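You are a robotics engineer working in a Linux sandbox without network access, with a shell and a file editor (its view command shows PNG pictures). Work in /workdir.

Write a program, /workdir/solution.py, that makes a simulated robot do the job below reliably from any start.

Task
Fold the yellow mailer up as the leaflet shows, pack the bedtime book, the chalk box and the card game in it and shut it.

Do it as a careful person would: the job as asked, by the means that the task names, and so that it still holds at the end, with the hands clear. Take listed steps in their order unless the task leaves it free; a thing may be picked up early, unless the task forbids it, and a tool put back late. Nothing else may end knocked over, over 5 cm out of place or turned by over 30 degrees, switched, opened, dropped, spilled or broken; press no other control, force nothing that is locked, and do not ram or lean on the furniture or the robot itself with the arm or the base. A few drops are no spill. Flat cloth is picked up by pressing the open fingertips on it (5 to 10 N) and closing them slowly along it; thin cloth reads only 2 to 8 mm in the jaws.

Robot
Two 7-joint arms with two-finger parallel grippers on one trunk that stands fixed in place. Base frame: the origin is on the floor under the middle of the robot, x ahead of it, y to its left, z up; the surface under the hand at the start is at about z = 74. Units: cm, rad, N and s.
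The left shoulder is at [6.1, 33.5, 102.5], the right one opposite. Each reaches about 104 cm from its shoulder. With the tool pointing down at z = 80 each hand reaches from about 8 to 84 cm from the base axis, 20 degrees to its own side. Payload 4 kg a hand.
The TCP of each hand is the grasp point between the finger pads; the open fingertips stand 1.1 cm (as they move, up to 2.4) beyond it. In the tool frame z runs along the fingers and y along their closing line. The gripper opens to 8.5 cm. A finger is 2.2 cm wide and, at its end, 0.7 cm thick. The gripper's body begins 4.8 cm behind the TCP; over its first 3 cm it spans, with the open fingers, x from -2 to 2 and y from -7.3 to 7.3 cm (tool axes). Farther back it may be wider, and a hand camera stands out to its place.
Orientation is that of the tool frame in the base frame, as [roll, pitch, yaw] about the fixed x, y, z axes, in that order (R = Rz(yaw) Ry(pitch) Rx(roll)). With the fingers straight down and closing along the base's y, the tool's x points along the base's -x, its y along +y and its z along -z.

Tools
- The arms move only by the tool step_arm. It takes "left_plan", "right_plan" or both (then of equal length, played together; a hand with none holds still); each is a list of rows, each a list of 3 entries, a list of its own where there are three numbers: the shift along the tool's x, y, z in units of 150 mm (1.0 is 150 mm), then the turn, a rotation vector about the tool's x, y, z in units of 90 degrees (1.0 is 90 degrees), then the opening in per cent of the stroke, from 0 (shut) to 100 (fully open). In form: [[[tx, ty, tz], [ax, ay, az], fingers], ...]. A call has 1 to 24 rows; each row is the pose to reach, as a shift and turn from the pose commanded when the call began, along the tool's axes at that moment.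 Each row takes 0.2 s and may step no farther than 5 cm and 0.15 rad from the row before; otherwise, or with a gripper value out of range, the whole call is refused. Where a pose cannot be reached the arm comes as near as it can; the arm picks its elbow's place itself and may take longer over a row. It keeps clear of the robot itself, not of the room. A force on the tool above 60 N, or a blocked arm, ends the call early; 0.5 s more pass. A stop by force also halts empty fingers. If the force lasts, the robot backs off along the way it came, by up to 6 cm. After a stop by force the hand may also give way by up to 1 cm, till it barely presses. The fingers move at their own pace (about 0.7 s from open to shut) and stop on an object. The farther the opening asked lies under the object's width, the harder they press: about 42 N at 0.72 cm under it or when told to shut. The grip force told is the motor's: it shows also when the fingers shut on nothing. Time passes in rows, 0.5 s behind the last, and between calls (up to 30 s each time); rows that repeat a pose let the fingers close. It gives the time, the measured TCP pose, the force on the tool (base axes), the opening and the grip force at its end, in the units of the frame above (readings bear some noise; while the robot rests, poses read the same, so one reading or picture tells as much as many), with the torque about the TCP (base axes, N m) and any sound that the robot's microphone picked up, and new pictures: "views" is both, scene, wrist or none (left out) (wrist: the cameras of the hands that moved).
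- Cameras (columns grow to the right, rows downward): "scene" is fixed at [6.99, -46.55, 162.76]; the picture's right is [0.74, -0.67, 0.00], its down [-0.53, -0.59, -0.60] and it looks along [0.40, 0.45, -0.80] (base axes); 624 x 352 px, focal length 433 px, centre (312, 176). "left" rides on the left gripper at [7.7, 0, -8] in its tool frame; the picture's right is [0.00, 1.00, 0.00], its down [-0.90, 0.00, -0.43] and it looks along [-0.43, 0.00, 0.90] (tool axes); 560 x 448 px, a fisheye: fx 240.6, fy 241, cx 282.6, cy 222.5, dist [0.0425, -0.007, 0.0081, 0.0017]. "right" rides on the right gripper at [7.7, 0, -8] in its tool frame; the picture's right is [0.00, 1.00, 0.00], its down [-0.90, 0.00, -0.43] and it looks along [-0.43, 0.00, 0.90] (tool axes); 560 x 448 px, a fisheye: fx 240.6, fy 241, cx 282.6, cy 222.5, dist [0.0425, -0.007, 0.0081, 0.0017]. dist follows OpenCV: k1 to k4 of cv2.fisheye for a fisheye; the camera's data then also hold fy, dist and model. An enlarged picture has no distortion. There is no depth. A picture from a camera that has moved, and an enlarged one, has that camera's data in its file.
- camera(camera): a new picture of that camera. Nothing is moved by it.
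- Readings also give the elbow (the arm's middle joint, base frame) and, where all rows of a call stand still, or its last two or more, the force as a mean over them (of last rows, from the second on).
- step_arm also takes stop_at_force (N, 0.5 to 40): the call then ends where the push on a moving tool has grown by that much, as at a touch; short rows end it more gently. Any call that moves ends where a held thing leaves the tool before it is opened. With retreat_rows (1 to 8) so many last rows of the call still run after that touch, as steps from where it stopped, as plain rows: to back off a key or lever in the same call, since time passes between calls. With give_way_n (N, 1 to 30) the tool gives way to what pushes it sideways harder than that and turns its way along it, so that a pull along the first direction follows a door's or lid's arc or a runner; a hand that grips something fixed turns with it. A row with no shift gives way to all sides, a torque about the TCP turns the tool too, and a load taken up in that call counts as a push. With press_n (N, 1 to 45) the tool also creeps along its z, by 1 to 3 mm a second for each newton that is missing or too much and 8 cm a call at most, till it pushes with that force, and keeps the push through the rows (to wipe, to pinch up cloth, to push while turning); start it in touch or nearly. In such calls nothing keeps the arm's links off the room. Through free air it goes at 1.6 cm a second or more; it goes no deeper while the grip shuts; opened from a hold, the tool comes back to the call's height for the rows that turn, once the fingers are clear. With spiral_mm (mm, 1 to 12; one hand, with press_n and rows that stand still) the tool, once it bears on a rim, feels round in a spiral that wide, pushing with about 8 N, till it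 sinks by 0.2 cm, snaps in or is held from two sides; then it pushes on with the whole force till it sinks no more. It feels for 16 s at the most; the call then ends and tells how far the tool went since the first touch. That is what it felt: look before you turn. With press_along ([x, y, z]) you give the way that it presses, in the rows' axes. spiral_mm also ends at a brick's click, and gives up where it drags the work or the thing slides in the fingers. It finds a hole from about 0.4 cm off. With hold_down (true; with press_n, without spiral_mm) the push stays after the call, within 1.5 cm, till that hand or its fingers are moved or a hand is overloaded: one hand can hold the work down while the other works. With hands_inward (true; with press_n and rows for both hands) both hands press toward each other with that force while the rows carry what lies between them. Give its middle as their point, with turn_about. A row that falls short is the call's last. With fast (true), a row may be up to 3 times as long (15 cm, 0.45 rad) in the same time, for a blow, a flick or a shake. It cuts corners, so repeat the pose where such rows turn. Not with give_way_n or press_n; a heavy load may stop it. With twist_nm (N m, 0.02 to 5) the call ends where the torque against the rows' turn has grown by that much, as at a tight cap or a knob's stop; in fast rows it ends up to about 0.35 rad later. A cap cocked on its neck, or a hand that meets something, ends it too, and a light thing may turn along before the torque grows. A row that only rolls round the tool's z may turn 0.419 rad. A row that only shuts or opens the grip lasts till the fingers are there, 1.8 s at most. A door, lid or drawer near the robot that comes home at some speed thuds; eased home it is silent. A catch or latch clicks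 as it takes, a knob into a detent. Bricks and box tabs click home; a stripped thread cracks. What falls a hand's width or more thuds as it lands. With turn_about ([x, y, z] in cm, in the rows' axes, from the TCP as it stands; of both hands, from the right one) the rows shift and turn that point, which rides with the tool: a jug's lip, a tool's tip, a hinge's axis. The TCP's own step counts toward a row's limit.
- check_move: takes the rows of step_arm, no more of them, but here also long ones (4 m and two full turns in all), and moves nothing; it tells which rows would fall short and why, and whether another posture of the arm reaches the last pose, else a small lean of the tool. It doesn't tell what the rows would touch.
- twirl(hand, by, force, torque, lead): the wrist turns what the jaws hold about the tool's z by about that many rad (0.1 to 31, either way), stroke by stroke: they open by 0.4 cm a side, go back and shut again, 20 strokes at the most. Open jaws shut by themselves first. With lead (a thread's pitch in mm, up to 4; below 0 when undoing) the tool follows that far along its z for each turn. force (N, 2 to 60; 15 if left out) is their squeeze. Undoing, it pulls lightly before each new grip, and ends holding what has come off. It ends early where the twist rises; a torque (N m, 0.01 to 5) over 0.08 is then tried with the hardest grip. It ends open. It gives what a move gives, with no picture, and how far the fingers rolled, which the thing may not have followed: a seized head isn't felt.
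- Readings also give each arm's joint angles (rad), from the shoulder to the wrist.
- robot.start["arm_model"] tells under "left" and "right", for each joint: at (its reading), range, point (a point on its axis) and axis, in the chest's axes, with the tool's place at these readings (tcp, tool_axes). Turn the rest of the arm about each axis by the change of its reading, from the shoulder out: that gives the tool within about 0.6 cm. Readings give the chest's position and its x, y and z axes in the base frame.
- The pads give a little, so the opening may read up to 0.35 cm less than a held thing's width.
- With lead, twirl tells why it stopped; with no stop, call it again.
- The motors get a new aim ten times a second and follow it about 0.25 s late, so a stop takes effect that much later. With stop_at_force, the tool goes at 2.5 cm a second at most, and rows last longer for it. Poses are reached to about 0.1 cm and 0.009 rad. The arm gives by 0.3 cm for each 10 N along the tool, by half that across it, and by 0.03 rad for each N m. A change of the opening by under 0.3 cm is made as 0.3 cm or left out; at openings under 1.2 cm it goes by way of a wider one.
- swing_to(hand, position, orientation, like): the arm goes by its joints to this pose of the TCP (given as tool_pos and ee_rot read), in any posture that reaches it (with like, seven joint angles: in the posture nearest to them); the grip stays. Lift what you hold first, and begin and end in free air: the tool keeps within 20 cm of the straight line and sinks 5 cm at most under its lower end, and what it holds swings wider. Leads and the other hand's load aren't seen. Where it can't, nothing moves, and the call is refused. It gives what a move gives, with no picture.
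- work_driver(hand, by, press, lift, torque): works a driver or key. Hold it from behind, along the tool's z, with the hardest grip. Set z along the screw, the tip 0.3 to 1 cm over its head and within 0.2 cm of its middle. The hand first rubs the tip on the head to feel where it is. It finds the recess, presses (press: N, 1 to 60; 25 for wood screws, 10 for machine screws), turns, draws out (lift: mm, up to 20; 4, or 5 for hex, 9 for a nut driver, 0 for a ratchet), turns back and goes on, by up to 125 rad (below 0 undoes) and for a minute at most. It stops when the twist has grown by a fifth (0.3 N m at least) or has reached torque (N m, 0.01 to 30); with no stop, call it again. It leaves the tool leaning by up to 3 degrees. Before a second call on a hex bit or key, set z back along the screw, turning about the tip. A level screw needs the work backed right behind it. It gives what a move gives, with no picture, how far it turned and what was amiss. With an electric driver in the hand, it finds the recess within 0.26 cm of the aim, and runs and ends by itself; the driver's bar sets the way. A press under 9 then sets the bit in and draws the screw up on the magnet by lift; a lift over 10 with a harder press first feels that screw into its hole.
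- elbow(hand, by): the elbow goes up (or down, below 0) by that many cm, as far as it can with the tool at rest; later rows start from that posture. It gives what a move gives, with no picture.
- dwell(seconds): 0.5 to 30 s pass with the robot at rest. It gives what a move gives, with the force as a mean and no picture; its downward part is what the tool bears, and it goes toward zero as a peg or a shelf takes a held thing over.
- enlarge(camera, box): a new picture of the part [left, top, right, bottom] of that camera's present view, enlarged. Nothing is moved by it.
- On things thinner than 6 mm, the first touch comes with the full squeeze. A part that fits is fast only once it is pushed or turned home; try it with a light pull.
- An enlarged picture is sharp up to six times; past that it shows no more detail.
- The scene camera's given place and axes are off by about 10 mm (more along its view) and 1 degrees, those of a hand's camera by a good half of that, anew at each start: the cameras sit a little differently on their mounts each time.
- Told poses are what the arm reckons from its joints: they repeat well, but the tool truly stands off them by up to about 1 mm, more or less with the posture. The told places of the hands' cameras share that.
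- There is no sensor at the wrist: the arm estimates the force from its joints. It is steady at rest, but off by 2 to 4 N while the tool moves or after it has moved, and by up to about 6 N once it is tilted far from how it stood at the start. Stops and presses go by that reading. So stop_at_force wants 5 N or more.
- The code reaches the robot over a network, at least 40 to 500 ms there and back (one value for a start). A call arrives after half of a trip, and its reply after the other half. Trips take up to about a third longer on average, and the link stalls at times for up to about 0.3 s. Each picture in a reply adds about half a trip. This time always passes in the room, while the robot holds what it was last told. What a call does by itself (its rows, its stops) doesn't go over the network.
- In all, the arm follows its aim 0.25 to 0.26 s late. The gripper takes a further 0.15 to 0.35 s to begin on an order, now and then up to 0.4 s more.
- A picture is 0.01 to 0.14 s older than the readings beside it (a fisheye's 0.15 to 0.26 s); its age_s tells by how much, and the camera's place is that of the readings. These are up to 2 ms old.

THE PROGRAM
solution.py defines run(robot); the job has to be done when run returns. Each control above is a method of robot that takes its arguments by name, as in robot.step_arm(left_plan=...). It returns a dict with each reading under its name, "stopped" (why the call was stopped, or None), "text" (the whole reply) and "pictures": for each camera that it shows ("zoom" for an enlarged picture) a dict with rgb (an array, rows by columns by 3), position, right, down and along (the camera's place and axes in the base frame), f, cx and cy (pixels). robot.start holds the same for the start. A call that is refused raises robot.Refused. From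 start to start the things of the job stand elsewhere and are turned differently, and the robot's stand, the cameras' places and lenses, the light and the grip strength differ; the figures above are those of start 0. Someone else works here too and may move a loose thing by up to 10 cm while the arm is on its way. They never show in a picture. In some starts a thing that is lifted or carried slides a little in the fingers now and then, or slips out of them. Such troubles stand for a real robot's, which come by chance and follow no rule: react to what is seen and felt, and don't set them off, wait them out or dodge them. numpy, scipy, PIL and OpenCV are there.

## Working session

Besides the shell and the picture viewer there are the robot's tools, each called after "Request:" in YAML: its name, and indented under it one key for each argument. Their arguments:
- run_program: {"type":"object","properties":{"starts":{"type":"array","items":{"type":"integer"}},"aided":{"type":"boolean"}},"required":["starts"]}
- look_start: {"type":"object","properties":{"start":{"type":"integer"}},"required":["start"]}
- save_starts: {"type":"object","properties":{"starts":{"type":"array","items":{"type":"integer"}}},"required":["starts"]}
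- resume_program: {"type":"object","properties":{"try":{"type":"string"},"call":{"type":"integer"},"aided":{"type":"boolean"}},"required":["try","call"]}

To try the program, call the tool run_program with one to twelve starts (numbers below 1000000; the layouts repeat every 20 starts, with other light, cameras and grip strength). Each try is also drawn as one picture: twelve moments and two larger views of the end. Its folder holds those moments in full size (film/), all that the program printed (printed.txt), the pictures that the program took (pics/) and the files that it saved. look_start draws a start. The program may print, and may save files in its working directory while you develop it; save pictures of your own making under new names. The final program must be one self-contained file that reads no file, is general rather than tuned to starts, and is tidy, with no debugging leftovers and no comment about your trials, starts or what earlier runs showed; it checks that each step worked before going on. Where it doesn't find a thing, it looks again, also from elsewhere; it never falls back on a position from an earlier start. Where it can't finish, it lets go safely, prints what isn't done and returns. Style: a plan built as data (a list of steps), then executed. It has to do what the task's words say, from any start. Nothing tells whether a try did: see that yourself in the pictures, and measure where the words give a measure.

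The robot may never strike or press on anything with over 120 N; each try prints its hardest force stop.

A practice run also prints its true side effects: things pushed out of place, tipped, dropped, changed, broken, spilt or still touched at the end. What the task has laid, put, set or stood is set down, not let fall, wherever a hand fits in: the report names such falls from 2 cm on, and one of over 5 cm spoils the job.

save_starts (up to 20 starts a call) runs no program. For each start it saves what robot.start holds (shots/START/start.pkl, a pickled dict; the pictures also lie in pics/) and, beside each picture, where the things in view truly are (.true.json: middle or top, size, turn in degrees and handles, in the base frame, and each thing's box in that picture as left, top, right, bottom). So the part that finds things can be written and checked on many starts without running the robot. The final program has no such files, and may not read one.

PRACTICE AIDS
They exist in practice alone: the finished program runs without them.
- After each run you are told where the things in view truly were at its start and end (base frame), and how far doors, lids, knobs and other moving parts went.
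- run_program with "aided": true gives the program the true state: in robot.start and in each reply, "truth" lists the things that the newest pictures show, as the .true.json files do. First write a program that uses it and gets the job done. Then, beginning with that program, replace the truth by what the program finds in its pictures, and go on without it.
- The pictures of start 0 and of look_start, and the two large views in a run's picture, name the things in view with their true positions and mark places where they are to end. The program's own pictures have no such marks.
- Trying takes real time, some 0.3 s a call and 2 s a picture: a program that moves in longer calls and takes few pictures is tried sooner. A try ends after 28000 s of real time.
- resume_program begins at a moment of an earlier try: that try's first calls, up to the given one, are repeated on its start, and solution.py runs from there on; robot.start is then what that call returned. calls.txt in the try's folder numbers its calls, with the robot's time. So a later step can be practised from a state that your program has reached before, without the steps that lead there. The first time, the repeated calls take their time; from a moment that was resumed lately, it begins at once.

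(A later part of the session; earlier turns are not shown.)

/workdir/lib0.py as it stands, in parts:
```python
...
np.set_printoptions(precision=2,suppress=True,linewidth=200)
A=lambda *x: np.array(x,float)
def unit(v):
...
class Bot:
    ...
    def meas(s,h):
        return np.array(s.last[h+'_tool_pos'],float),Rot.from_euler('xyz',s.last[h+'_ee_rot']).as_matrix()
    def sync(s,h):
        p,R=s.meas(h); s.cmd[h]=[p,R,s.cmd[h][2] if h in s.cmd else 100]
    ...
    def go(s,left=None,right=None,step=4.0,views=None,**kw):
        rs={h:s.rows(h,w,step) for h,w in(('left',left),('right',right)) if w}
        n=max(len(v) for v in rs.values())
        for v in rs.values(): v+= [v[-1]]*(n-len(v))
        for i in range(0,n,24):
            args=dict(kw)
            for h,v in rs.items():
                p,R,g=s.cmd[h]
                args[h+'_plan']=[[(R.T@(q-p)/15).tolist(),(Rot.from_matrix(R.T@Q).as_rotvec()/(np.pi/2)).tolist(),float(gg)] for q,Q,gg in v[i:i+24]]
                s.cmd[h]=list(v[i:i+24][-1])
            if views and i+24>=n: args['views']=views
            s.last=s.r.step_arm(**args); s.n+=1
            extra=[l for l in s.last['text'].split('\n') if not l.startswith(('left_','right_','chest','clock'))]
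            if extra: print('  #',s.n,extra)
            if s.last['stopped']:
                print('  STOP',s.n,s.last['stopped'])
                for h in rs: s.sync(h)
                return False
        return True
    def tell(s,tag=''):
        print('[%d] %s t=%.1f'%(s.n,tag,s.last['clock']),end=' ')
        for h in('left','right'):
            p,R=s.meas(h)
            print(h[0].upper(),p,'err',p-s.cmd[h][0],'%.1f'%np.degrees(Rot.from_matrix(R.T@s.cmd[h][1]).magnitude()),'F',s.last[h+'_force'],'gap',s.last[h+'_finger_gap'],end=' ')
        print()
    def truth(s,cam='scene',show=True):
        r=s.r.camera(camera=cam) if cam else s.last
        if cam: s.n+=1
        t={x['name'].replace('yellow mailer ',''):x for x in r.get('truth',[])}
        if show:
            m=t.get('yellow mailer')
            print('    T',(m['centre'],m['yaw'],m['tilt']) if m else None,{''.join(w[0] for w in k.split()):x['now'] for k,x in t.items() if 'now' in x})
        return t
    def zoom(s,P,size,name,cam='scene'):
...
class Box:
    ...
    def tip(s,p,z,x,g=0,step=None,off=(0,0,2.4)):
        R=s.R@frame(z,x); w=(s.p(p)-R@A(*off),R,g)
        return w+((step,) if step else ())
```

View /workdir/pics/m.png

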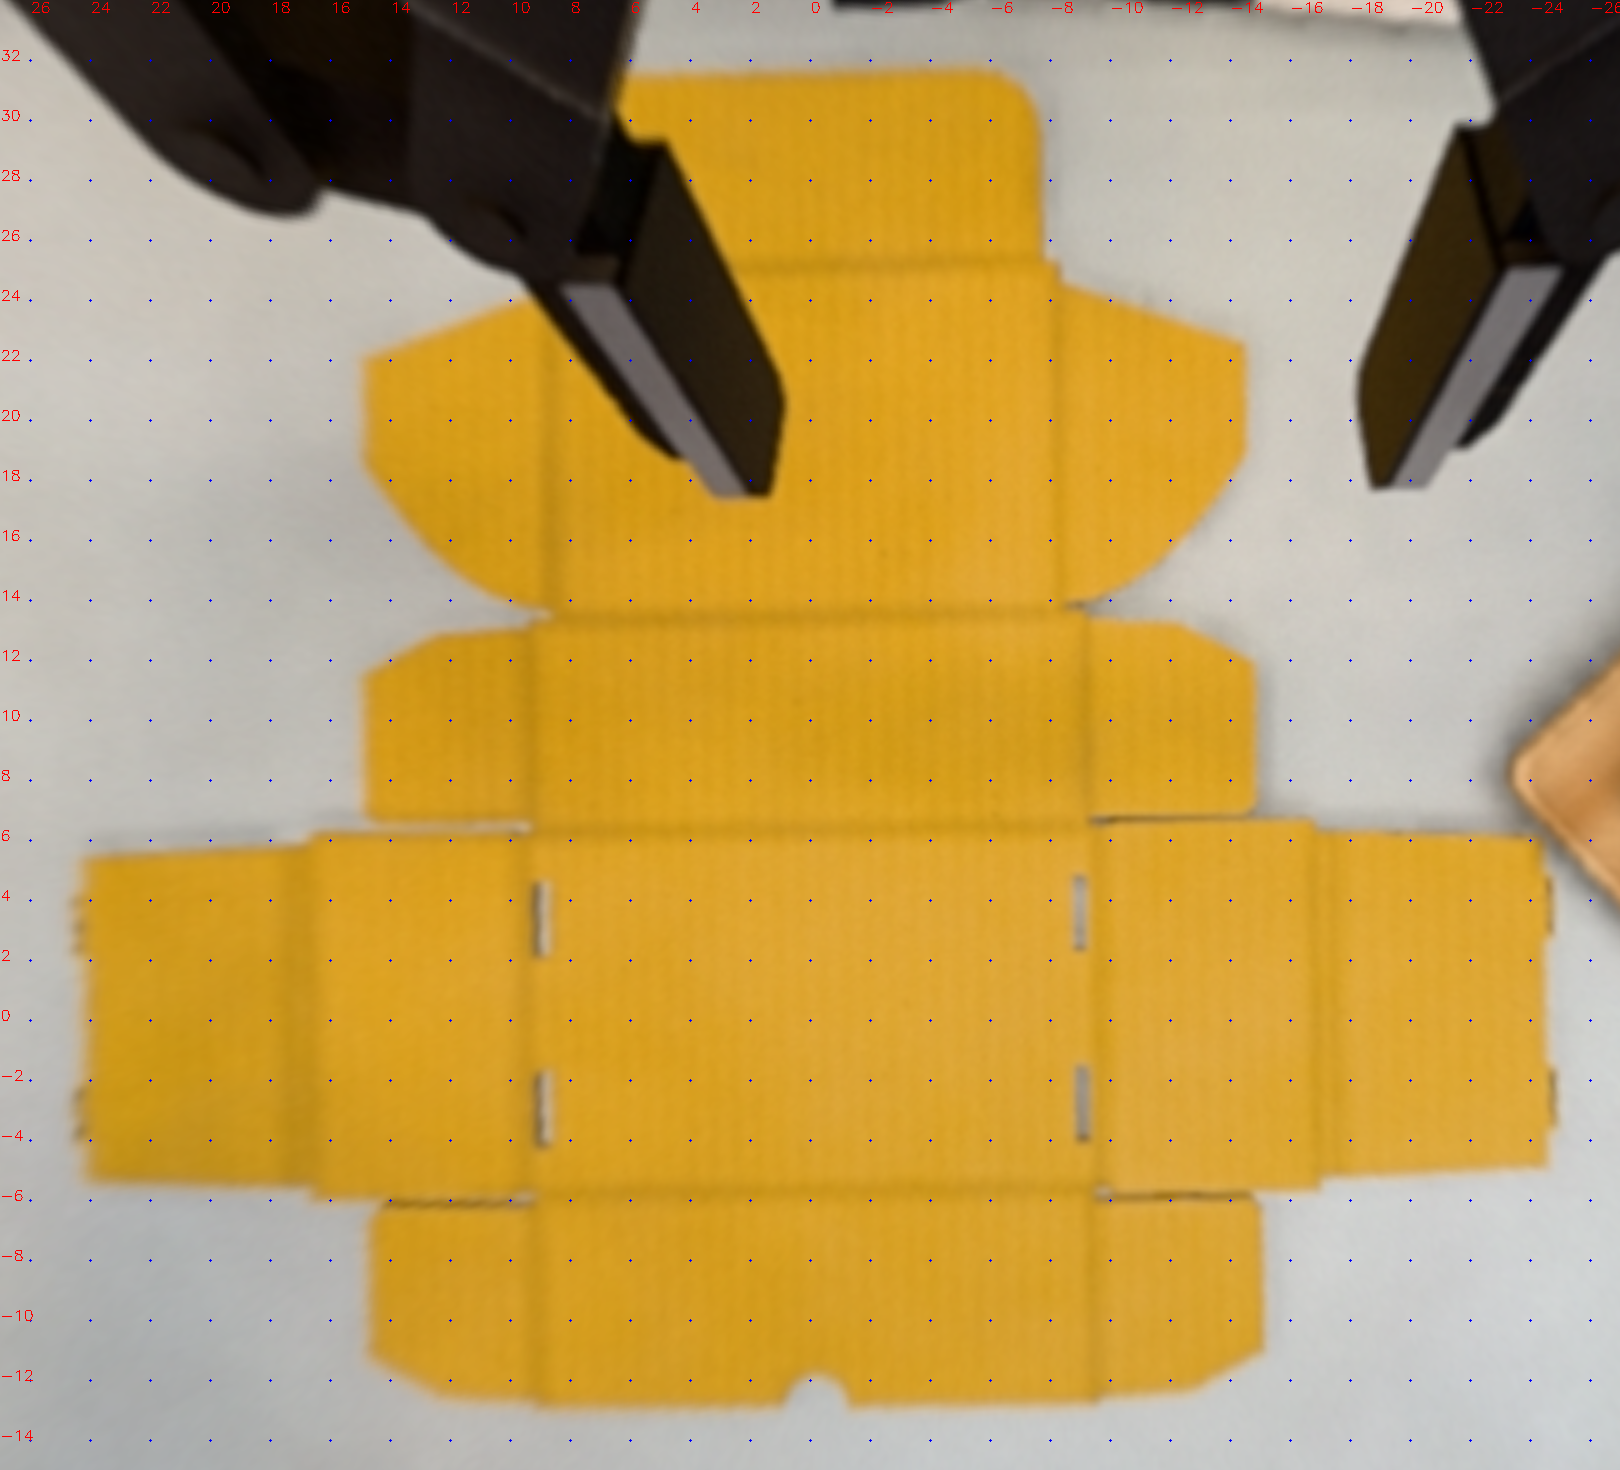

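```bash
cd /workdir; python3 - <<'E'
s=open('lib0.py').read()
s=s.replace("if not l.startswith(('left_','right_','chest','clock'))]","if not l.startswith(('left_','right_','chest','clock')) and 'joints allow' not in l]")
s=s.replace("""                print('  STOP',s.n,s.last['stopped'])
""","")
s=s.replace("            if s.last['stopped']:","""            for h in rs:
                if h+' hand out of reach' in s.last['text'] or np.linalg.norm(s.meas(h)[0]-s.cmd[h][0])>1.5: s.sync(h)
            if s.last['stopped']:""")
s=s.replace("""        print()
    def truth""","""        print(); s.truth(None)
    def truth""")
s=s.replace("""print(h[0].upper(),p,'err',p-s.cmd[h][0],'%.1f'%np.degrees(Rot.from_matrix(R.T@s.cmd[h][1]).magnitude()),'F',""","""print(h[0].upper(),'e',p-s.cmd[h][0],'F',""")
open('lib0.py','w').write(s)
E
cat > e.py <<'E'
def run(robot):
    b=Bot(robot); t=b.truth(None); m=t['yellow mailer']; B=Box(m['centre'],m['yaw'])
    D=(0,0,-1)
    ZL=(0,-0.5,-0.866)
    b.go(left=[B.tip((-2,6,4),ZL,(0,1,0),0)],right=[B.tip((-14.7,-5,8),D,(0,-1,0),0),B.tip((-14.7,-5,1),D,(0,-1,0),0)]); b.tell()
    b.go(left=[B.tip((-2,6,-1),ZL,(0,1,0),0,0.2)],stop_at_force=6); b.tell('base')
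    p,R,g=b.cmd['left']; b.go(left=[(p-A(0,0,0.4),R,g)]); b.tell('press')
    b.go(right=[B.tip((-14.7,-5,0.05),D,(0,-1,0),0,0.3)]); b.tell()
    for u in(-14.3,-14.2,-14.1,-14.0,-13.9):
        b.go(right=[B.tip((u,-5,0.05),D,(0,-1,0),0,0.3)]); b.tell('u %.1f'%u)
    r=7.05
    for a in (5,10,20,30,40,50):
        b.go(right=[B.tip((-6.15-0.7-r*np.cos(np.radians(a)),-5,0.05+r*np.sin(np.radians(a))),D,(0,-1,0),0,0.3)]); b.tell('a %d'%a)
    b.zoom(B.p(-6,0,4),30,'a')
    b.go(right=[B.tip((-16,-5,6),D,(0,-1,0),0,1),B.tip((-16,-5,0.5),D,(0,-1,0),0,1)]); b.tell('rel')
    b.zoom(B.p(-6,0,4),30,'b')
    def arc(a,r=5): return B.tip((-6.15-0.7-r*np.cos(np.radians(a)),-5,0.15+r*np.sin(np.radians(a))),D,(0,-1,0),0,1)
    for top in(60,75,90,110,130):
        b.go(right=[arc(a) for a in range(5,top+1,5)]); b.tell('top %d'%top)
        b.go(right=[arc(a) for a in range(top,4,-5)]); b.tell('rel')
        b.go(right=[arc(5)]*20); b.tell('rel later')
E
cat lib0.py e.py > solution.py
```

```text
(no output)
```

Request:
run_program:
  starts: [9]
  aided: true

```text
start 9: the program crashed; ended at 5 s after 3 calls; force stops 0; side effects: none; picture: runs/004_start9/film.png
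truly, at the start (base frame, cm): yellow mailer middle [47.4, 17.8, 74.1], turned -91.0 degrees; bedtime book middle [53.2, -14.7, 75.3], turned -48.0 degrees; yellow mailer inside top [47.8, 17.8, 74.3], turned -91.0 degrees; chalk box middle [59.1, -21.3, 75.3], turned -138.0 degrees; card game middle [65.0, -27.8, 75.3], turned -138.0 degrees; yellow mailer left outer wall middle [47.5, 31.3, 74.1], turned to 0.0 degrees (shut 90.0, open 0.0); yellow mailer back wall middle [57.2, 17.7, 74.1], turned to -0.0 degrees (shut 90.0, open 0.0); yellow mailer left back ear middle [57.2, 30.0, 74.1], turned to 0.0 degrees (shut 90.0, open 0.0); yellow mailer left wall top middle [47.6, 35.3, 74.1], turned to 0.0 degrees (shut 90.0, open 0.0); yellow mailer front wall middle [37.6, 17.9, 74.1], turned to 0.0 degrees (shut 90.0, open 0.0); yellow mailer left front ear middle [37.8, 30.2, 74.1], turned to -0.0 degrees (shut 90.0, open 0.0); yellow mailer left inner wall middle [47.6, 39.2, 74.1], turned to 0.0 degrees (shut 90.0, open 0.0); yellow mailer lid middle [66.8, 17.6, 74.1], turned to -0.0 degrees (shut 90.0, open 0.0); yellow mailer left lid wing middle [66.9, 29.1, 74.1], turned to 0.0 degrees (shut 90.0, open 0.0); yellow mailer right inner wall middle [47.2, -3.6, 74.1], turned to 0.0 degrees (shut 90.0, open 0.0); yellow mailer right outer wall middle [47.3, 4.3, 74.1], turned to 0.0 degrees (shut 90.0, open 0.0)
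truly, at the end (base frame, cm): yellow mailer middle [47.4, 17.8, 74.1], turned -91.0 degrees; bedtime book middle [53.2, -14.7, 75.3], turned -48.0 degrees; yellow mailer inside top [47.8, 17.8, 74.3], turned -91.0 degrees; chalk box middle [59.1, -21.3, 75.3], turned -138.0 degrees; card game middle [65.0, -27.8, 75.3], turned -138.0 degrees; yellow mailer left outer wall middle [47.5, 31.3, 74.1], turned to 0.0 degrees (shut 90.0, open 0.0); yellow mailer right front ear middle [37.6, 5.7, 74.1], turned to -0.0 degrees (shut 90.0, open 0.0); yellow mailer left front ear middle [37.8, 30.2, 74.1], turned to -0.0 degrees (shut 90.0, open 0.0); yellow mailer front wall middle [37.6, 17.9, 74.1], turned to 0.0 degrees (shut 90.0, open 0.0); yellow mailer left wall top middle [47.6, 35.3, 74.1], turned to 0.0 degrees (shut 90.0, open 0.0); yellow mailer left back ear middle [57.2, 30.0, 74.1], turned to 0.0 degrees (shut 90.0, open 0.0); yellow mailer back wall middle [57.2, 17.7, 74.1], turned to -0.0 degrees (shut 90.0, open 0.0); yellow mailer left inner wall middle [47.6, 39.2, 74.1], turned to 0.0 degrees (shut 90.0, open 0.0); yellow mailer right outer wall middle [47.3, 4.3, 74.1], turned to 0.0 degrees (shut 90.0, open 0.0); yellow mailer right wall top middle [47.2, 0.3, 74.1], turned to 0.0 degrees (shut 90.0, open 0.0); yellow mailer right inner wall middle [47.2, -3.6, 74.1], turned to 0.0 degrees (shut 90.0, open 0.0)
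truly, parts that move: yellow mailer left outer wall turns from 90 (shut) to 0 (open) degrees: 0 at the start, 0 to 0 on the way, 0 at the end; yellow mailer back wall turns from 90 (shut) to 0 (open) degrees: -0 at the start, -0 to -0 on the way, -0 at the end; yellow mailer left back ear turns from 90 (shut) to 0 (open) degrees: 0 at the start, 0 to 0 on the way, 0 at the end; yellow mailer left wall top turns from 90 (shut) to 0 (open) degrees: 0 at the start, 0 to 0 on the way, 0 at the end; yellow mailer front wall turns from 90 (shut) to 0 (open) degrees: 0 at the start, 0 to 0 on the way, 0 at the end; yellow mailer left front ear turns from 90 (shut) to 0 (open) degrees: -0 at the start, -0 to -0 on the way, -0 at the end; yellow mailer left inner wall turns from 90 (shut) to 0 (open) degrees: 0 at the start, 0 to 0 on the way, 0 at the end; yellow mailer lid turns from 90 (shut) to 0 (open) degrees: -0 at the start, -0 to -0 on the way, -0 at the end
    T ([47.4, 17.8, 74.1], -91.0, 0) {'low': 0.0, 'bw': -0.0, 'lbe': 0.0, 'lwt': 0.0, 'fw': 0.0, 'lfe': -0.0, 'liw': 0.0, 'l': -0.0, 'llw': 0.0, 'riw': 0.0, 'row': 0.0}
  # 1 ['left hand out of reach, approached as far as the arm can: row 11 (row 11: joint 6, 7 at its end (1 is at the shoulder); short by 1.5 cm and 0.105 rad)']
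[1]  t=3.5 L e [0. 0. 0.] F [1.0, 0.0, -1.3] gap 0.0 R e [0. 0. 0.] F [-0.1, -2.8, -1.6] gap 0.0 
    T ([47.4, 17.8, 74.1], -91.0, 0) {'low': 0.0, 'rfe': -0.0, 'fw': 0.0, 'lfe': -0.0, 'lwt': 0.0, 'lbe': 0.0, 'bw': -0.0, 'liw': 0.0, 'row': 0.0, 'rwt': 0.0, 'riw': 0.0}
  # 2 ['left hand out of reach, approached as far as the arm can: row 3 (row 3: joint 6, 7 at its end (1 is at the shoulder); short by 0.4 cm and 0.017 rad)']
Traceback (most recent call last):
  File "solution.py", line 88, in run
    b.go(left=[B.tip((-2,6,-1),ZL,(0,1,0),0,0.2)],stop_at_force=6); b.tell('base')
    ~~~~^^^^^^^^^^^^^^^^^^^^^^^^^^^^^^^^^^^^^^^^^^^^^^^^^^^^^^^^^^
  File "solution.py", line 43, in go
    s.last=s.r.step_arm(**args); s.n+=1
           ~~~~~~~~~~~~^^^^^^^^
Refused: row 1 steps farther than a row can; nothing moved
```

```bash
cd /workdir; cat runs/004*/printed.txt | cut -c1-170
```

```text
    T ([47.4, 17.8, 74.1], -91.0, 0) {'low': 0.0, 'bw': -0.0, 'lbe': 0.0, 'lwt': 0.0, 'fw': 0.0, 'lfe': -0.0, 'liw': 0.0, 'l': -0.0, 'llw': 0.0, 'riw': 0.0, 'row': 0.0}
  # 1 ['left hand out of reach, approached as far as the arm can: row 11 (row 11: joint 6, 7 at its end (1 is at the shoulder); short by 1.5 cm and 0.105 rad)']
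[1]  t=3.5 L e [0. 0. 0.] F [1.0, 0.0, -1.3] gap 0.0 R e [0. 0. 0.] F [-0.1, -2.8, -1.6] gap 0.0 
    T ([47.4, 17.8, 74.1], -91.0, 0) {'low': 0.0, 'rfe': -0.0, 'fw': 0.0, 'lfe': -0.0, 'lwt': 0.0, 'lbe': 0.0, 'bw': -0.0, 'liw': 0.0, 'row': 0.0, 'rwt': 0.0, 'riw': 0.0}
  # 2 ['left hand out of reach, approached as far as the arm can: row 3 (row 3: joint 6, 7 at its end (1 is at the shoulder); short by 0.4 cm and 0.017 rad)']
Traceback (most recent call last):
  File "solution.py", line 88, in run
    b.go(left=[B.tip((-2,6,-1),ZL,(0,1,0),0,0.2)],stop_at_force=6); b.tell('base')
    ~~~~^^^^^^^^^^^^^^^^^^^^^^^^^^^^^^^^^^^^^^^^^^^^^^^^^^^^^^^^^^
  File "solution.py", line 43, in go
    s.last=s.r.step_arm(**args); s.n+=1
           ~~~~~~~~~~~~^^^^^^^^
Refused: row 1 steps farther than a row can; nothing moved
```

```bash
cd /workdir; sed -i 's/ZL,(0,1,0)/ZL,(-1,0,0)/g' e.py; python3 - <<'E'
s=open('lib0.py').read()
s=s.replace("A=lambda","""_log=open('log.txt','w')
import builtins
def print(*a,**k): builtins.print(*a,**k,file=_log,flush=True)
A=lambda""")
s=s.replace("""s.cmd[h][0])>1.5: s.sync(h)
""","""s.cmd[h][0])>1.5: s.sync(h); return False
""")
open('lib0.py','w').write(s)
E
cat lib0.py e.py > solution.py
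cat > lg <<'E'
#!/bin/bash
d=$(ls -d /workdir/runs/*/ | tail -${1:-1} | head -1); echo $d $(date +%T); cut -c1-${2:-190} $d/log.txt
E
chmod +x lg
```

```text
(no output)
```

Request:
run_program:
  starts: [9]
  aided: true

```text
start 9: the program ran to its end; ended at 94 s after 36 calls; force stops 0; side effects: parcel is still touched; picture: runs/005_start9/film.png
truly, at the start (base frame, cm): yellow mailer middle [47.4, 17.8, 74.1], turned -91.0 degrees; bedtime book middle [53.2, -14.7, 75.3], turned -48.0 degrees; yellow mailer inside top [47.8, 17.8, 74.3], turned -91.0 degrees; chalk box middle [59.1, -21.3, 75.3], turned -138.0 degrees; card game middle [65.0, -27.8, 75.3], turned -138.0 degrees; yellow mailer left outer wall middle [47.5, 31.3, 74.1], turned to 0.0 degrees (shut 90.0, open 0.0); yellow mailer back wall middle [57.2, 17.7, 74.1], turned to -0.0 degrees (shut 90.0, open 0.0); yellow mailer left back ear middle [57.2, 30.0, 74.1], turned to 0.0 degrees (shut 90.0, open 0.0); yellow mailer left wall top middle [47.6, 35.3, 74.1], turned to 0.0 degrees (shut 90.0, open 0.0); yellow mailer front wall middle [37.6, 17.9, 74.1], turned to 0.0 degrees (shut 90.0, open 0.0); yellow mailer left front ear middle [37.8, 30.2, 74.1], turned to -0.0 degrees (shut 90.0, open 0.0); yellow mailer left inner wall middle [47.6, 39.2, 74.1], turned to 0.0 degrees (shut 90.0, open 0.0); yellow mailer lid middle [66.8, 17.6, 74.1], turned to -0.0 degrees (shut 90.0, open 0.0); yellow mailer left lid wing middle [66.9, 29.1, 74.1], turned to 0.0 degrees (shut 90.0, open 0.0); yellow mailer right inner wall middle [47.2, -3.6, 74.1], turned to 0.0 degrees (shut 90.0, open 0.0); yellow mailer right outer wall middle [47.3, 4.3, 74.1], turned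 to 0.0 degrees (shut 90.0, open 0.0)
truly, at the end (base frame, cm): yellow mailer middle [47.4, 17.8, 74.1], turned -91.0 degrees; bedtime book middle [53.2, -14.7, 75.3], turned -48.0 degrees; yellow mailer inside top [47.8, 17.8, 74.3], turned -91.0 degrees; chalk box middle [59.1, -21.3, 75.3], turned -138.0 degrees; card game middle [65.0, -27.8, 75.3], turned -138.0 degrees; yellow mailer front wall middle [37.6, 17.9, 74.1], turned to 0.0 degrees (shut 90.0, open 0.0); yellow mailer left outer wall middle [47.5, 31.3, 74.1], turned to 0.0 degrees (shut 90.0, open 0.0); yellow mailer right front ear middle [37.6, 5.6, 74.2], turned to -0.0 degrees (shut 90.0, open 0.0); yellow mailer left front ear middle [37.9, 30.2, 74.1], turned to 0.0 degrees (shut 90.0, open 0.0); yellow mailer left wall top middle [47.6, 35.3, 74.1], turned to -0.0 degrees (shut 90.0, open 0.0); yellow mailer left back ear middle [57.2, 30.0, 74.1], turned to 0.0 degrees (shut 90.0, open 0.0); yellow mailer back wall middle [57.2, 17.7, 74.1], turned to -0.0 degrees (shut 90.0, open 0.0); yellow mailer left inner wall middle [47.6, 39.2, 74.1], turned to -0.0 degrees (shut 90.0, open 0.0); yellow mailer right outer wall middle [47.3, 4.3, 74.1], turned to -0.0 degrees (shut 90.0, open 0.0); yellow mailer right wall top middle [47.2, 0.3, 74.1], turned to -0.0 degrees (shut 90.0, open 0.0); yellow mailer right inner wall middle [47.2, -3.6, 74.1], turned to 0.0 degrees (shut 90.0, open 0.0)
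truly, parts that move: yellow mailer left outer wall turns from 90 (shut) to 0 (open) degrees: 0 at the start, 0 to 0 on the way, 0 at the end; yellow mailer back wall turns from 90 (shut) to 0 (open) degrees: -0 at the start, -0 to -0 on the way, -0 at the end; yellow mailer left back ear turns from 90 (shut) to 0 (open) degrees: 0 at the start, 0 to 0 on the way, 0 at the end; yellow mailer left wall top turns from 90 (shut) to 0 (open) degrees: 0 at the start, 0 to 0 on the way, -0 at the end; yellow mailer front wall turns from 90 (shut) to 0 (open) degrees: 0 at the start, 0 to 0 on the way, 0 at the end; yellow mailer left front ear turns from 90 (shut) to 0 (open) degrees: -0 at the start, -0 to -0 on the way, 0 at the end; yellow mailer left inner wall turns from 90 (shut) to 0 (open) degrees: 0 at the start, 0 to 0 on the way, -0 at the end; yellow mailer lid turns from 90 (shut) to 0 (open) degrees: -0 at the start, -0 to -0 on the way, -0 at the end
```

```bash
cd /workdir; ./lg | sed "s/{.*'fw': \([-0-9.]*\).*/fw \1/"
```

```text
/workdir/runs/005_start9/ 05:05:18
    T ([47.4, 17.8, 74.1], -91.0, 0) fw 0.0
[1]  t=3.4 L e [ 0.   -0.05 -0.01] F [1.1, 0.4, -1.6] gap 0.0 R e [-0.03  0.02 -0.02] F [-0.2, -2.1, -1.8] gap 0.0 
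    T ([47.4, 17.8, 74.1], -91.0, 0) fw 0.0
  # 2 ["stopped in row 20 (left hand): the force on the tool changed by as much as was asked; the commanded pose now lies on the row's line, as far along as the tool got"]
[2] base t=8.0 L e [0. 0. 0.] F [-0.7, 1.2, 1.4] gap 0.0 R e [-0.01 -0.02  0.  ] F [-0.2, -2.4, -1.6] gap 0.0 
    T ([47.4, 17.8, 74.1], -91.0, 0) fw 0.0
[3] press t=8.8 L e [-0.01  0.    0.3 ] F [-1.7, 2.3, 7.4] gap 0.0 R e [-0.02 -0.03  0.01] F [-0.2, -2.6, -1.4] gap 0.0 
    T ([47.4, 17.8, 74.1], -91.0, 0) fw 0.0
[4]  t=10.1 L e [-0.01  0.    0.3 ] F [-1.6, 2.4, 7.6] gap 0.0 R e [-0.04 -0.02  0.01] F [1.2, -1.1, -1.1] gap 0.0 
    T ([47.4, 17.8, 74.1], -91.0, 0) fw 0.0
[5] u -14.3 t=11.1 L e [-0.01  0.    0.3 ] F [-1.7, 2.5, 7.5] gap 0.0 R e [-0.03 -0.07  0.04] F [0.1, -1.3, 0.5] gap 0.0 
    T ([47.4, 17.8, 74.1], -91.0, 0) fw 0.0
[6] u -14.2 t=11.9 L e [-0.01  0.    0.3 ] F [-1.6, 2.4, 7.5] gap 0.0 R e [-0.04 -0.02  0.06] F [0.2, -0.7, 0.8] gap 0.0 
    T ([47.4, 17.8, 74.1], -91.0, 0) fw 0.0
[7] u -14.1 t=12.7 L e [-0.01  0.    0.3 ] F [-1.6, 2.4, 7.5] gap 0.0 R e [-0.03 -0.07  0.05] F [0.8, -1.0, -0.1] gap 0.0 
    T ([47.4, 17.8, 74.1], -91.0, 0) fw 0.0
[8] u -14.0 t=13.5 L e [-0.01  0.    0.3 ] F [-1.6, 2.4, 7.4] gap 0.0 R e [-0.06 -0.05  0.04] F [1.0, 0.2, -0.2] gap 0.0 
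    T ([47.4, 17.8, 74.1], -91.0, 0) fw 0.0
[9] u -13.9 t=14.2 L e [-0.01  0.    0.3 ] F [-1.6, 2.4, 7.5] gap 0.0 R e [-0.06  0.04  0.06] F [1.5, 0.1, -0.1] gap 0.0 
    T ([47.4, 17.8, 74.1], -91.0, 0) fw 0.0
[10] a 5 t=15.4 L e [-0.01  0.    0.3 ] F [-1.6, 2.4, 7.5] gap 0.0 R e [-0.03 -0.05 -0.01] F [1.8, -0.7, -1.3] gap 0.0 
    T ([47.4, 17.8, 74.1], -91.0, 0) fw 0.0
[11] a 10 t=16.6 L e [-0.01  0.    0.3 ] F [-1.6, 2.4, 7.5] gap 0.0 R e [-0.07  0.02  0.04] F [1.9, -1.0, -0.4] gap 0.0 
    T ([47.4, 17.8, 74.1], -91.0, 0) fw 0.0
[12] a 20 t=18.1 L e [-0.01  0.    0.3 ] F [-1.4, 2.4, 7.3] gap 0.0 R e [-0.03 -0.02  0.07] F [0.8, -0.8, -1.3] gap 0.0 
    T ([47.4, 17.8, 74.1], -91.0, 0) fw 0.0
[13] a 30 t=19.7 L e [-0.01  0.    0.3 ] F [-1.4, 2.3, 7.5] gap 0.0 R e [ 0.03 -0.02  0.05] F [0.3, -0.4, 0.0] gap 0.0 
    T ([47.4, 17.8, 74.1], -91.0, 0) fw 0.0
[14] a 40 t=21.3 L e [-0.01  0.    0.3 ] F [-1.6, 2.4, 7.6] gap 0.0 R e [ 0.01 -0.    0.04] F [1.7, -0.7, 0.3] gap 0.0 
    T ([47.4, 17.8, 74.1], -91.0, 0) fw 0.0
[15] a 50 t=22.9 L e [0.  0.  0.3] F [-1.5, 2.3, 7.5] gap 0.0 R e [-0.02 -0.01 -0.01] F [2.3, -1.6, 0.3] gap 0.0 
    T ([47.4, 17.8, 74.1], -91.0, 0) fw 0.0
[18] rel t=26.0 L e [0.  0.  0.3] F [-1.5, 2.2, 7.6] gap 0.0 R e [-0.08 -0.04 -0.03] F [0.7, -1.4, -0.5] gap 0.0 
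    T ([47.4, 17.8, 74.1], -91.0, 0) fw 0.0
[20] top 60 t=30.1 L e [0.  0.  0.3] F [-1.4, 2.2, 7.5] gap 0.0 R e [ 0.02 -0.01 -0.01] F [0.8, -0.6, 1.1] gap 0.0 
    T ([47.4, 17.8, 74.1], -91.0, 0) fw 0.0
[21] rel t=33.0 L e [ 0.   -0.01  0.3 ] F [-1.5, 2.2, 7.5] gap 0.0 R e [-0.06 -0.04  0.02] F [1.9, -1.1, -0.3] gap 0.0 
    T ([47.4, 17.8, 74.1], -91.0, 0) fw 0.0
[22] rel later t=37.6 L e [ 0.   -0.01  0.3 ] F [-1.5, 2.1, 7.5] gap 0.0 R e [-0.06 -0.03  0.02] F [1.9, -1.0, -0.3] gap 0.0 
    T ([47.4, 17.8, 74.1], -91.0, 0) fw 0.0
[23] top 75 t=41.2 L e [ 0.   -0.01  0.3 ] F [-1.4, 2.1, 7.5] gap 0.0 R e [ 0.   -0.03 -0.02] F [0.3, -1.8, -0.1] gap 0.0 
    T ([47.4, 17.8, 74.1], -91.0, 0) fw 0.0
[24] rel t=44.8 L e [ 0.   -0.01  0.3 ] F [-1.4, 2.1, 7.5] gap 0.0 R e [-0.11 -0.04 -0.02] F [1.1, 0.3, -1.6] gap 0.0 
    T ([47.4, 17.8, 74.1], -91.0, 0) fw 0.0
[25] rel later t=49.4 L e [ 0.01 -0.01  0.3 ] F [-1.5, 2.1, 7.6] gap 0.0 R e [-0.04 -0.04  0.01] F [1.3, 0.7, -1.3] gap 0.0 
    T ([47.4, 17.8, 74.1], -91.0, 0) fw 0.0
[26] top 90 t=53.6 L e [ 0.01 -0.01  0.3 ] F [-1.5, 2.0, 7.7] gap 0.0 R e [-0.   -0.07 -0.02] F [1.9, -0.8, -0.8] gap 0.0 
    T ([47.4, 17.8, 74.1], -91.0, 0) fw 0.0
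[27] rel t=57.7 L e [ 0.01 -0.01  0.3 ] F [-1.4, 2.1, 7.8] gap 0.0 R e [-0.05 -0.07  0.  ] F [0.7, -0.7, 0.1] gap 0.0 
    T ([47.4, 17.8, 74.1], -91.0, 0) fw 0.0
[28] rel later t=62.3 L e [ 0.01 -0.01  0.3 ] F [-1.3, 2.0, 7.7] gap 0.0 R e [-0.05 -0.06  0.04] F [0.7, -1.0, -0.1] gap 0.0 
    T ([47.4, 17.8, 74.1], -91.0, 0) fw 0.0
[29] top 110 t=67.3 L e [ 0.01 -0.01  0.3 ] F [-1.4, 2.0, 7.6] gap 0.0 R e [ 0.03 -0.03 -0.05] F [0.1, -0.9, -0.8] gap 0.0 
    T ([47.4, 17.8, 74.1], -91.0, 0) fw 0.0
[30] rel t=72.3 L e [ 0.01 -0.01  0.3 ] F [-1.3, 1.9, 7.6] gap 0.0 R e [-0.06 -0.02 -0.01] F [2.1, -0.1, -0.3] gap 0.0 
    T ([47.4, 17.8, 74.1], -91.0, 0) fw 0.0
[31] rel later t=77.0 L e [ 0.01 -0.01  0.3 ] F [-1.2, 1.9, 7.6] gap 0.0 R e [-0.05 -0.01  0.04] F [2.1, -0.2, -0.4] gap 0.0 
    T ([47.4, 17.8, 74.1], -91.0, 0) fw 0.0
  # 33 ['right hand out of reach, approached as far as the arm can: row 2 (row 2: joint 7 at its end (1 is at the shoulder); short by 0.3 cm and 0.017 rad)']
[33] top 130 t=83.3 L e [ 0.02 -0.01  0.3 ] F [-1.3, 2.0, 7.7] gap 0.0 R e [0. 0. 0.] F [0.3, -0.3, 0.0] gap 0.0 
    T ([47.4, 17.8, 74.1], -91.0, 0) fw 0.0
[35] rel t=89.7 L e [ 0.02 -0.01  0.3 ] F [-1.1, 1.9, 7.5] gap 0.0 R e [ 0.08 -0.03  0.06] F [0.1, -0.7, 0.3] gap 0.0 
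    T ([47.4, 17.8, 74.1], -91.0, 0) fw 0.0
[36] rel later t=94.3 L e [ 0.02 -0.01  0.3 ] F [-1.2, 1.9, 7.7] gap 0.0 R e [ 0.07 -0.02  0.07] F [0.0, -0.6, 0.5] gap 0.0 
    T ([47.4, 17.8, 74.1], -91.0, 0) fw 0.0
```

```bash
cd /workdir; python3 - <<'E'
s=open('lib0.py').read()
s=s.replace("""    def tell(s,tag=''):
        print('[%d] %s t=%.1f'%(s.n,tag,s.last['clock']),end=' ')
        for h in('left','right'):""","""    def tell(s,tag='',hands=('left','right'),keys=None):
        print('[%d] %s'%(s.n,tag),end=' ')
        for h in hands:""")
s=s.replace("print(); s.truth(None)","s.truth(None,keys=keys)")
s=s.replace("def truth(s,cam='scene',show=True):","def truth(s,cam='scene',show=True,keys=None):")
s=s.replace("""print('    T',(m['centre'],m['yaw'],m['tilt']) if m else None,{''.join(w[0] for w in k.split()):x['now'] for k,x in t.items() if 'now' in x})""",
"""d={''.join(w[0] for w in k.split()):x['now'] for k,x in t.items() if 'now' in x}
            print('T',(m['centre'],m['yaw'],m['tilt']) if m else None,' '.join('%s=%d'%(k,v) for k,v in sorted(d.items()) if v))""")
open('lib0.py','w').write(s)
E
cat > e.py <<'E'
def run(robot):
    b=Bot(robot); t=b.truth(None); m=t['yellow mailer']; B=Box(m['centre'],m['yaw'])
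    D=(0,0,-1); RR=['right']
    ZL=(0,-0.5,-0.866)
    b.go(left=[B.tip((-2,6,4),ZL,(-1,0,0),0)],right=[B.tip((-14.7,-5,8),D,(0,-1,0),0),B.tip((-14.7,-5,1),D,(0,-1,0),0)]); b.tell()
    b.go(left=[B.tip((-2,6,-1),ZL,(-1,0,0),0,0.2)],stop_at_force=6); b.tell('base')
    p,R,g=b.cmd['left']; b.go(left=[(p-A(0,0,0.8),R,g)]); b.tell('press')
    b.go(right=[B.tip((-14.7,-5,0.05),D,(0,-1,0),0,0.3)]); b.tell()
    for u in np.arange(-13.9,-13,0.1):
        b.go(right=[B.tip((u,-5,0.03),D,(0,-1,0),0,0.3)]); b.tell('u %.1f'%u,RR)
        if b.last['right_force'][0]<-5: break
    r=-u-0.7-6.15
    for a in (5,10,20,30,40,50):
        b.go(right=[B.tip((-6.15-0.7-r*np.cos(np.radians(a)),-5,0.03+r*np.sin(np.radians(a))),D,(0,-1,0),0,0.3)]); b.tell('a %d'%a,RR)
    b.zoom(B.p(-6,0,4),30,'a')
    b.go(right=[B.tip((-16,-5,6),D,(0,-1,0),0,1),B.tip((-16,-5,0.5),D,(0,-1,0),0,1)]); b.tell('rel',RR)
    b.zoom(B.p(-6,0,4),30,'b')
    def arc(a,r=6): return B.tip((-6.15-0.7-r*np.cos(np.radians(a)),-5,0.15+r*np.sin(np.radians(a))),D,(0,-1,0),0,1)
    for top in(60,75,90,110,130):
        b.go(right=[arc(a) for a in range(5,top+1,5)]); b.tell('top %d'%top,RR)
        b.go(right=[arc(a) for a in range(top,4,-5)]); b.tell('rel',RR)
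        b.go(right=[arc(5)]*20); b.tell('rel later',RR)
E
cat lib0.py e.py > solution.py
```

```text
(no output)
```

Request:
run_program:
  starts: [9]
  aided: true

```text
start 9: the program ran to its end; ended at 94 s after 41 calls; force stops 0; side effects: parcel is still touched; picture: runs/006_start9/film.png
truly, at the start (base frame, cm): yellow mailer middle [47.4, 17.8, 74.1], turned -91.0 degrees; bedtime book middle [53.2, -14.7, 75.3], turned -48.0 degrees; yellow mailer inside top [47.8, 17.8, 74.3], turned -91.0 degrees; chalk box middle [59.1, -21.3, 75.3], turned -138.0 degrees; card game middle [65.0, -27.8, 75.3], turned -138.0 degrees; yellow mailer left outer wall middle [47.5, 31.3, 74.1], turned to 0.0 degrees (shut 90.0, open 0.0); yellow mailer back wall middle [57.2, 17.7, 74.1], turned to -0.0 degrees (shut 90.0, open 0.0); yellow mailer left back ear middle [57.2, 30.0, 74.1], turned to 0.0 degrees (shut 90.0, open 0.0); yellow mailer left wall top middle [47.6, 35.3, 74.1], turned to 0.0 degrees (shut 90.0, open 0.0); yellow mailer front wall middle [37.6, 17.9, 74.1], turned to 0.0 degrees (shut 90.0, open 0.0); yellow mailer left front ear middle [37.8, 30.2, 74.1], turned to -0.0 degrees (shut 90.0, open 0.0); yellow mailer left inner wall middle [47.6, 39.2, 74.1], turned to 0.0 degrees (shut 90.0, open 0.0); yellow mailer lid middle [66.8, 17.6, 74.1], turned to -0.0 degrees (shut 90.0, open 0.0); yellow mailer left lid wing middle [66.9, 29.1, 74.1], turned to 0.0 degrees (shut 90.0, open 0.0); yellow mailer right inner wall middle [47.2, -3.6, 74.1], turned to 0.0 degrees (shut 90.0, open 0.0); yellow mailer right outer wall middle [47.3, 4.3, 74.1], turned to 0.0 degrees (shut 90.0, open 0.0)
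truly, at the end (base frame, cm): yellow mailer middle [47.4, 17.8, 74.1], turned -91.0 degrees; bedtime book middle [53.2, -14.7, 75.3], turned -48.0 degrees; yellow mailer inside top [47.8, 17.8, 74.3], turned -91.0 degrees; chalk box middle [59.1, -21.3, 75.3], turned -138.0 degrees; card game middle [65.0, -27.8, 75.3], turned -138.0 degrees; yellow mailer front wall middle [37.7, 17.9, 74.1], turned to 0.0 degrees (shut 90.0, open 0.0); yellow mailer left outer wall middle [47.6, 31.3, 74.1], turned to 0.0 degrees (shut 90.0, open 0.0); yellow mailer right front ear middle [37.6, 5.6, 74.2], turned to -0.0 degrees (shut 90.0, open 0.0); yellow mailer left front ear middle [37.9, 30.2, 74.1], turned to 0.0 degrees (shut 90.0, open 0.0); yellow mailer left wall top middle [47.6, 35.3, 74.2], turned to -0.0 degrees (shut 90.0, open 0.0); yellow mailer left back ear middle [57.2, 30.0, 74.1], turned to 0.0 degrees (shut 90.0, open 0.0); yellow mailer back wall middle [57.2, 17.7, 74.1], turned to -0.0 degrees (shut 90.0, open 0.0); yellow mailer left inner wall middle [47.6, 39.2, 74.2], turned to -0.0 degrees (shut 90.0, open 0.0); yellow mailer right outer wall middle [47.3, 4.3, 74.1], turned to -0.0 degrees (shut 90.0, open 0.0); yellow mailer right wall top middle [47.2, 0.3, 74.1], turned to -0.0 degrees (shut 90.0, open 0.0); yellow mailer right inner wall middle [47.2, -3.6, 74.2], turned to 0.0 degrees (shut 90.0, open 0.0)
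truly, parts that move: yellow mailer left outer wall turns from 90 (shut) to 0 (open) degrees: 0 at the start, 0 to 0 on the way, 0 at the end; yellow mailer back wall turns from 90 (shut) to 0 (open) degrees: -0 at the start, -0 to -0 on the way, -0 at the end; yellow mailer left back ear turns from 90 (shut) to 0 (open) degrees: 0 at the start, 0 to 0 on the way, 0 at the end; yellow mailer left wall top turns from 90 (shut) to 0 (open) degrees: 0 at the start, 0 to 0 on the way, -0 at the end; yellow mailer front wall turns from 90 (shut) to 0 (open) degrees: 0 at the start, 0 to 0 on the way, 0 at the end; yellow mailer left front ear turns from 90 (shut) to 0 (open) degrees: -0 at the start, -0 to -0 on the way, 0 at the end; yellow mailer left inner wall turns from 90 (shut) to 0 (open) degrees: 0 at the start, 0 to 0 on the way, -0 at the end; yellow mailer lid turns from 90 (shut) to 0 (open) degrees: -0 at the start, -0 to -0 on the way, -0 at the end
```

```bash
cd /workdir; ./lg
```

```text
/workdir/runs/006_start9/ 05:09:07
T ([47.4, 17.8, 74.1], -91.0, 0) 
[1]  L e [ 0.01 -0.06 -0.06] F [-0.1, 0.0, -1.5] gap 0.0 R e [-0.06  0.04  0.01] F [-0.2, -2.4, -1.6] gap 0.0 T ([47.4, 17.8, 74.1], -91.0, 0) 
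  # 2 ["stopped in row 20 (left hand): the force on the tool changed by as much as was asked; the commanded pose now lies on the row's line, as far along as the tool got"]
[2] base L e [0. 0. 0.] F [-0.3, 0.9, 1.0] gap 0.0 R e [-0.04 -0.03  0.04] F [-0.3, -2.5, -1.4] gap 0.0 T ([47.4, 17.8, 74.1], -91.0, 0) 
[3] press L e [0.   0.02 0.65] F [-3.6, 2.6, 15.5] gap 0.0 R e [-0.06 -0.04  0.05] F [-0.3, -2.5, -1.3] gap 0.0 T ([47.4, 17.8, 74.1], -91.0, 0) 
[4]  L e [0.   0.02 0.65] F [-3.6, 2.6, 15.5] gap 0.0 R e [-0.03 -0.01  0.09] F [1.3, -1.5, -0.5] gap 0.0 T ([47.4, 17.8, 74.1], -91.0, 0) 
[5] u -13.9 R e [-0.06 -0.03  0.08] F [-0.5, -0.5, 0.6] gap 0.0 T ([47.4, 17.8, 74.1], -91.0, 0) 
[6] u -13.8 R e [-0.12 -0.    0.13] F [-2.4, -0.1, 3.3] gap 0.0 T ([47.4, 17.8, 74.1], -91.0, 0) 
[7] u -13.7 R e [-0.16  0.    0.2 ] F [-2.5, -0.7, 3.3] gap 0.0 T ([47.4, 17.8, 74.1], -91.0, 0) 
[8] u -13.6 R e [-0.11  0.01  0.23] F [-0.8, -1.0, 2.7] gap 0.0 T ([47.4, 17.8, 74.1], -91.0, 0) 
[9] u -13.5 R e [-0.17  0.01  0.22] F [-1.2, -0.8, 3.6] gap 0.0 T ([47.4, 17.8, 74.1], -91.0, 0) 
[10] u -13.4 R e [-0.12  0.06  0.25] F [-0.4, -0.1, 3.5] gap 0.0 T ([47.4, 17.8, 74.1], -91.0, 0) 
[11] u -13.3 R e [-0.18  0.06  0.26] F [-0.3, 0.4, 3.2] gap 0.0 T ([47.4, 17.8, 74.1], -91.0, 0) 
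[12] u -13.2 R e [-0.09  0.06  0.26] F [0.1, -0.7, 3.0] gap 0.0 T ([47.4, 17.8, 74.1], -91.0, 0) 
[13] u -13.1 R e [-0.14  0.06  0.26] F [0.0, -0.8, 3.0] gap 0.0 T ([47.4, 17.8, 74.1], -91.0, 0) 
[14] u -13.0 R e [-0.24  0.06  0.26] F [-0.4, -1.0, 2.8] gap 0.0 T ([47.4, 17.8, 74.1], -91.0, 0) 
[15] a 5 R e [ 0.01 -0.05  0.07] F [0.0, 0.4, -0.8] gap 0.0 T ([47.4, 17.8, 74.1], -91.0, 0) 
[16] a 10 R e [-0.06 -0.01  0.07] F [0.7, -0.6, 0.1] gap 0.0 T ([47.4, 17.8, 74.1], -91.0, 0) 
[17] a 20 R e [-0.05 -0.01  0.06] F [1.5, -1.0, 0.5] gap 0.0 T ([47.4, 17.8, 74.1], -91.0, 0) 
[18] a 30 R e [-0.05  0.02  0.09] F [2.1, 0.0, 0.1] gap 0.0 T ([47.4, 17.8, 74.1], -91.0, 0) 
[19] a 40 R e [-0.07 -0.01  0.11] F [0.4, -1.3, 0.5] gap 0.0 T ([47.4, 17.8, 74.1], -91.0, 0) 
[20] a 50 R e [-0.08  0.    0.03] F [0.4, -1.0, -1.1] gap 0.0 T ([47.4, 17.8, 74.1], -91.0, 0) 
[23] rel R e [-0.14 -0.    0.08] F [1.6, -1.5, -0.3] gap 0.0 T ([47.4, 17.8, 74.1], -91.0, 0) 
[25] top 60 R e [-0.03 -0.    0.06] F [1.2, -0.9, 0.8] gap 0.0 T ([47.4, 17.8, 74.1], -91.0, 0) 
[26] rel R e [-0.1  -0.06  0.04] F [-0.7, -0.1, 0.5] gap 0.0 T ([47.4, 17.8, 74.1], -91.0, 0) 
[27] rel later R e [-0.09 -0.05  0.09] F [-0.7, 0.0, 0.5] gap 0.0 T ([47.4, 17.8, 74.1], -91.0, 0) 
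[28] top 75 R e [-0.09 -0.03  0.05] F [0.6, 1.2, 0.4] gap 0.0 T ([47.4, 17.8, 74.1], -91.0, 0) 
[29] rel R e [-0.09 -0.05  0.01] F [0.5, -1.5, -1.0] gap 0.0 T ([47.4, 17.8, 74.1], -91.0, 0) 
[30] rel later R e [-0.07 -0.03  0.06] F [0.4, -1.4, -1.0] gap 0.0 T ([47.4, 17.8, 74.1], -91.0, 0) 
[31] top 90 R e [-0.04 -0.05  0.12] F [-0.3, -0.4, -0.7] gap 0.0 T ([47.4, 17.8, 74.1], -91.0, 0) 
[32] rel R e [-0.12 -0.   -0.  ] F [1.1, -0.7, -0.7] gap 0.0 T ([47.4, 17.8, 74.1], -91.0, 0) 
[33] rel later R e [-0.1  -0.01  0.05] F [1.1, -0.6, -0.8] gap 0.0 T ([47.4, 17.8, 74.1], -91.0, 0) 
[34] top 110 R e [-0.04 -0.    0.11] F [-2.1, -0.6, -0.6] gap 0.0 T ([47.4, 17.8, 74.1], -91.0, 0) 
[35] rel R e [-0.07 -0.03  0.03] F [1.1, -0.5, 0.9] gap 0.0 T ([47.4, 17.8, 74.1], -91.0, 0) 
[36] rel later R e [-0.07 -0.02  0.05] F [1.1, -0.4, 1.0] gap 0.0 T ([47.4, 17.8, 74.1], -91.0, 0) 
  # 38 ['right hand out of reach, approached as far as the arm can: row 2 (row 2: joint 7 at its end (1 is at the shoulder); short by 0.6 cm and 0.0 rad)']
[38] top 130 R e [0. 0. 0.] F [1.5, 0.1, -1.0] gap 0.0 T ([47.4, 17.8, 74.1], -91.0, 0) 
  # 39 ['right hand out of reach, approached as far as the arm can: row 1 (row 1: joint 7 at its end (1 is at the shoulder); short by 0.6 cm and 0.017 rad)']
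[39] rel R e [0. 0. 0.] F [-0.6, -1.2, -0.1] gap 0.0 T ([47.4, 17.8, 74.1], -91.0, 0) 
[41] rel later R e [-0.06 -0.03  0.05] F [-0.3, -0.1, -0.5] gap 0.0 T ([47.4, 17.8, 74.1], -91.0, 0) 
```

```bash
cd /workdir; cat > e.py <<'E'
def run(robot):
    b=Bot(robot); t=b.truth(None); m=t['yellow mailer']; B=Box(m['centre'],m['yaw'])
    D=(0,0,-1); RR=['right']
    ZL=(0,-0.3,-0.95)
    # right inner wall edge at v=-24.85 ; right front ear edge at -15.1
    X=(-1,0,0)
    b.go(left=[B.tip((-2,4,2),ZL,(-1,0,0),0)],right=[B.tip((-9,-17,8),D,X,0),B.tip((-9,-17,1),D,X,0)]); b.tell()
    b.go(left=[B.tip((-2,4,-0.5),ZL,(-1,0,0),0,0.4)]); b.tell('press')
    def trial(name,z,g,off,depth,zt):
        print(name)
        T=lambda v,h,st=0.5:B.tip((-9,v,h),z,X,g,st,off)
        b.go(right=[T(-16,3,3),T(-16,0.6,2),T(-16,zt,0.3),T(-15.3,zt,0.3)]); b.tell('down',RR)
        for v in np.arange(-15.0,-15.1+depth,0.15):
            b.go(right=[T(v,zt)]); b.tell('v %.2f'%v,RR)
        r=-v-9.5
        for a in (5,15,40):
            b.go(right=[T(-9.5-r*np.cos(np.radians(a)),zt+r*np.sin(np.radians(a)))]); b.tell('a %d'%a,RR)
        b.go(right=[T(-17,5,2)]); b.tell('rel',RR)
        if b.truth(None,False)['right front ear']['now']>2:
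            b.go(right=[B.tip((-9,-13,7),D,X,0),B.tip((-9,-13.5,0.2),D,X,0,1.5),B.tip((-9,-13.5,4),D,X,0,1.5)]); b.tell('flat',RR)
    trial('back',D,0,(0,0.7,2.4),0.6,-0.2)
    trial('pad',D,100,(0,-4.25,1.1),0.6,-0.2) if 0 else 0
    trial('pad tilt 8',(0,0.14,-0.99),100,(0,-4.25,1.2),0.6,-0.2)
    trial('back lean over 8',(0,-0.14,-0.99),0,(0,0.7,2.4),0.6,-0.2)
    trial('back lean away 40',(0,0.64,-0.77),0,(0,0.0,2.4),0.6,0.2)
E
cat lib0.py e.py > solution.py
```

```text
(no output)
```

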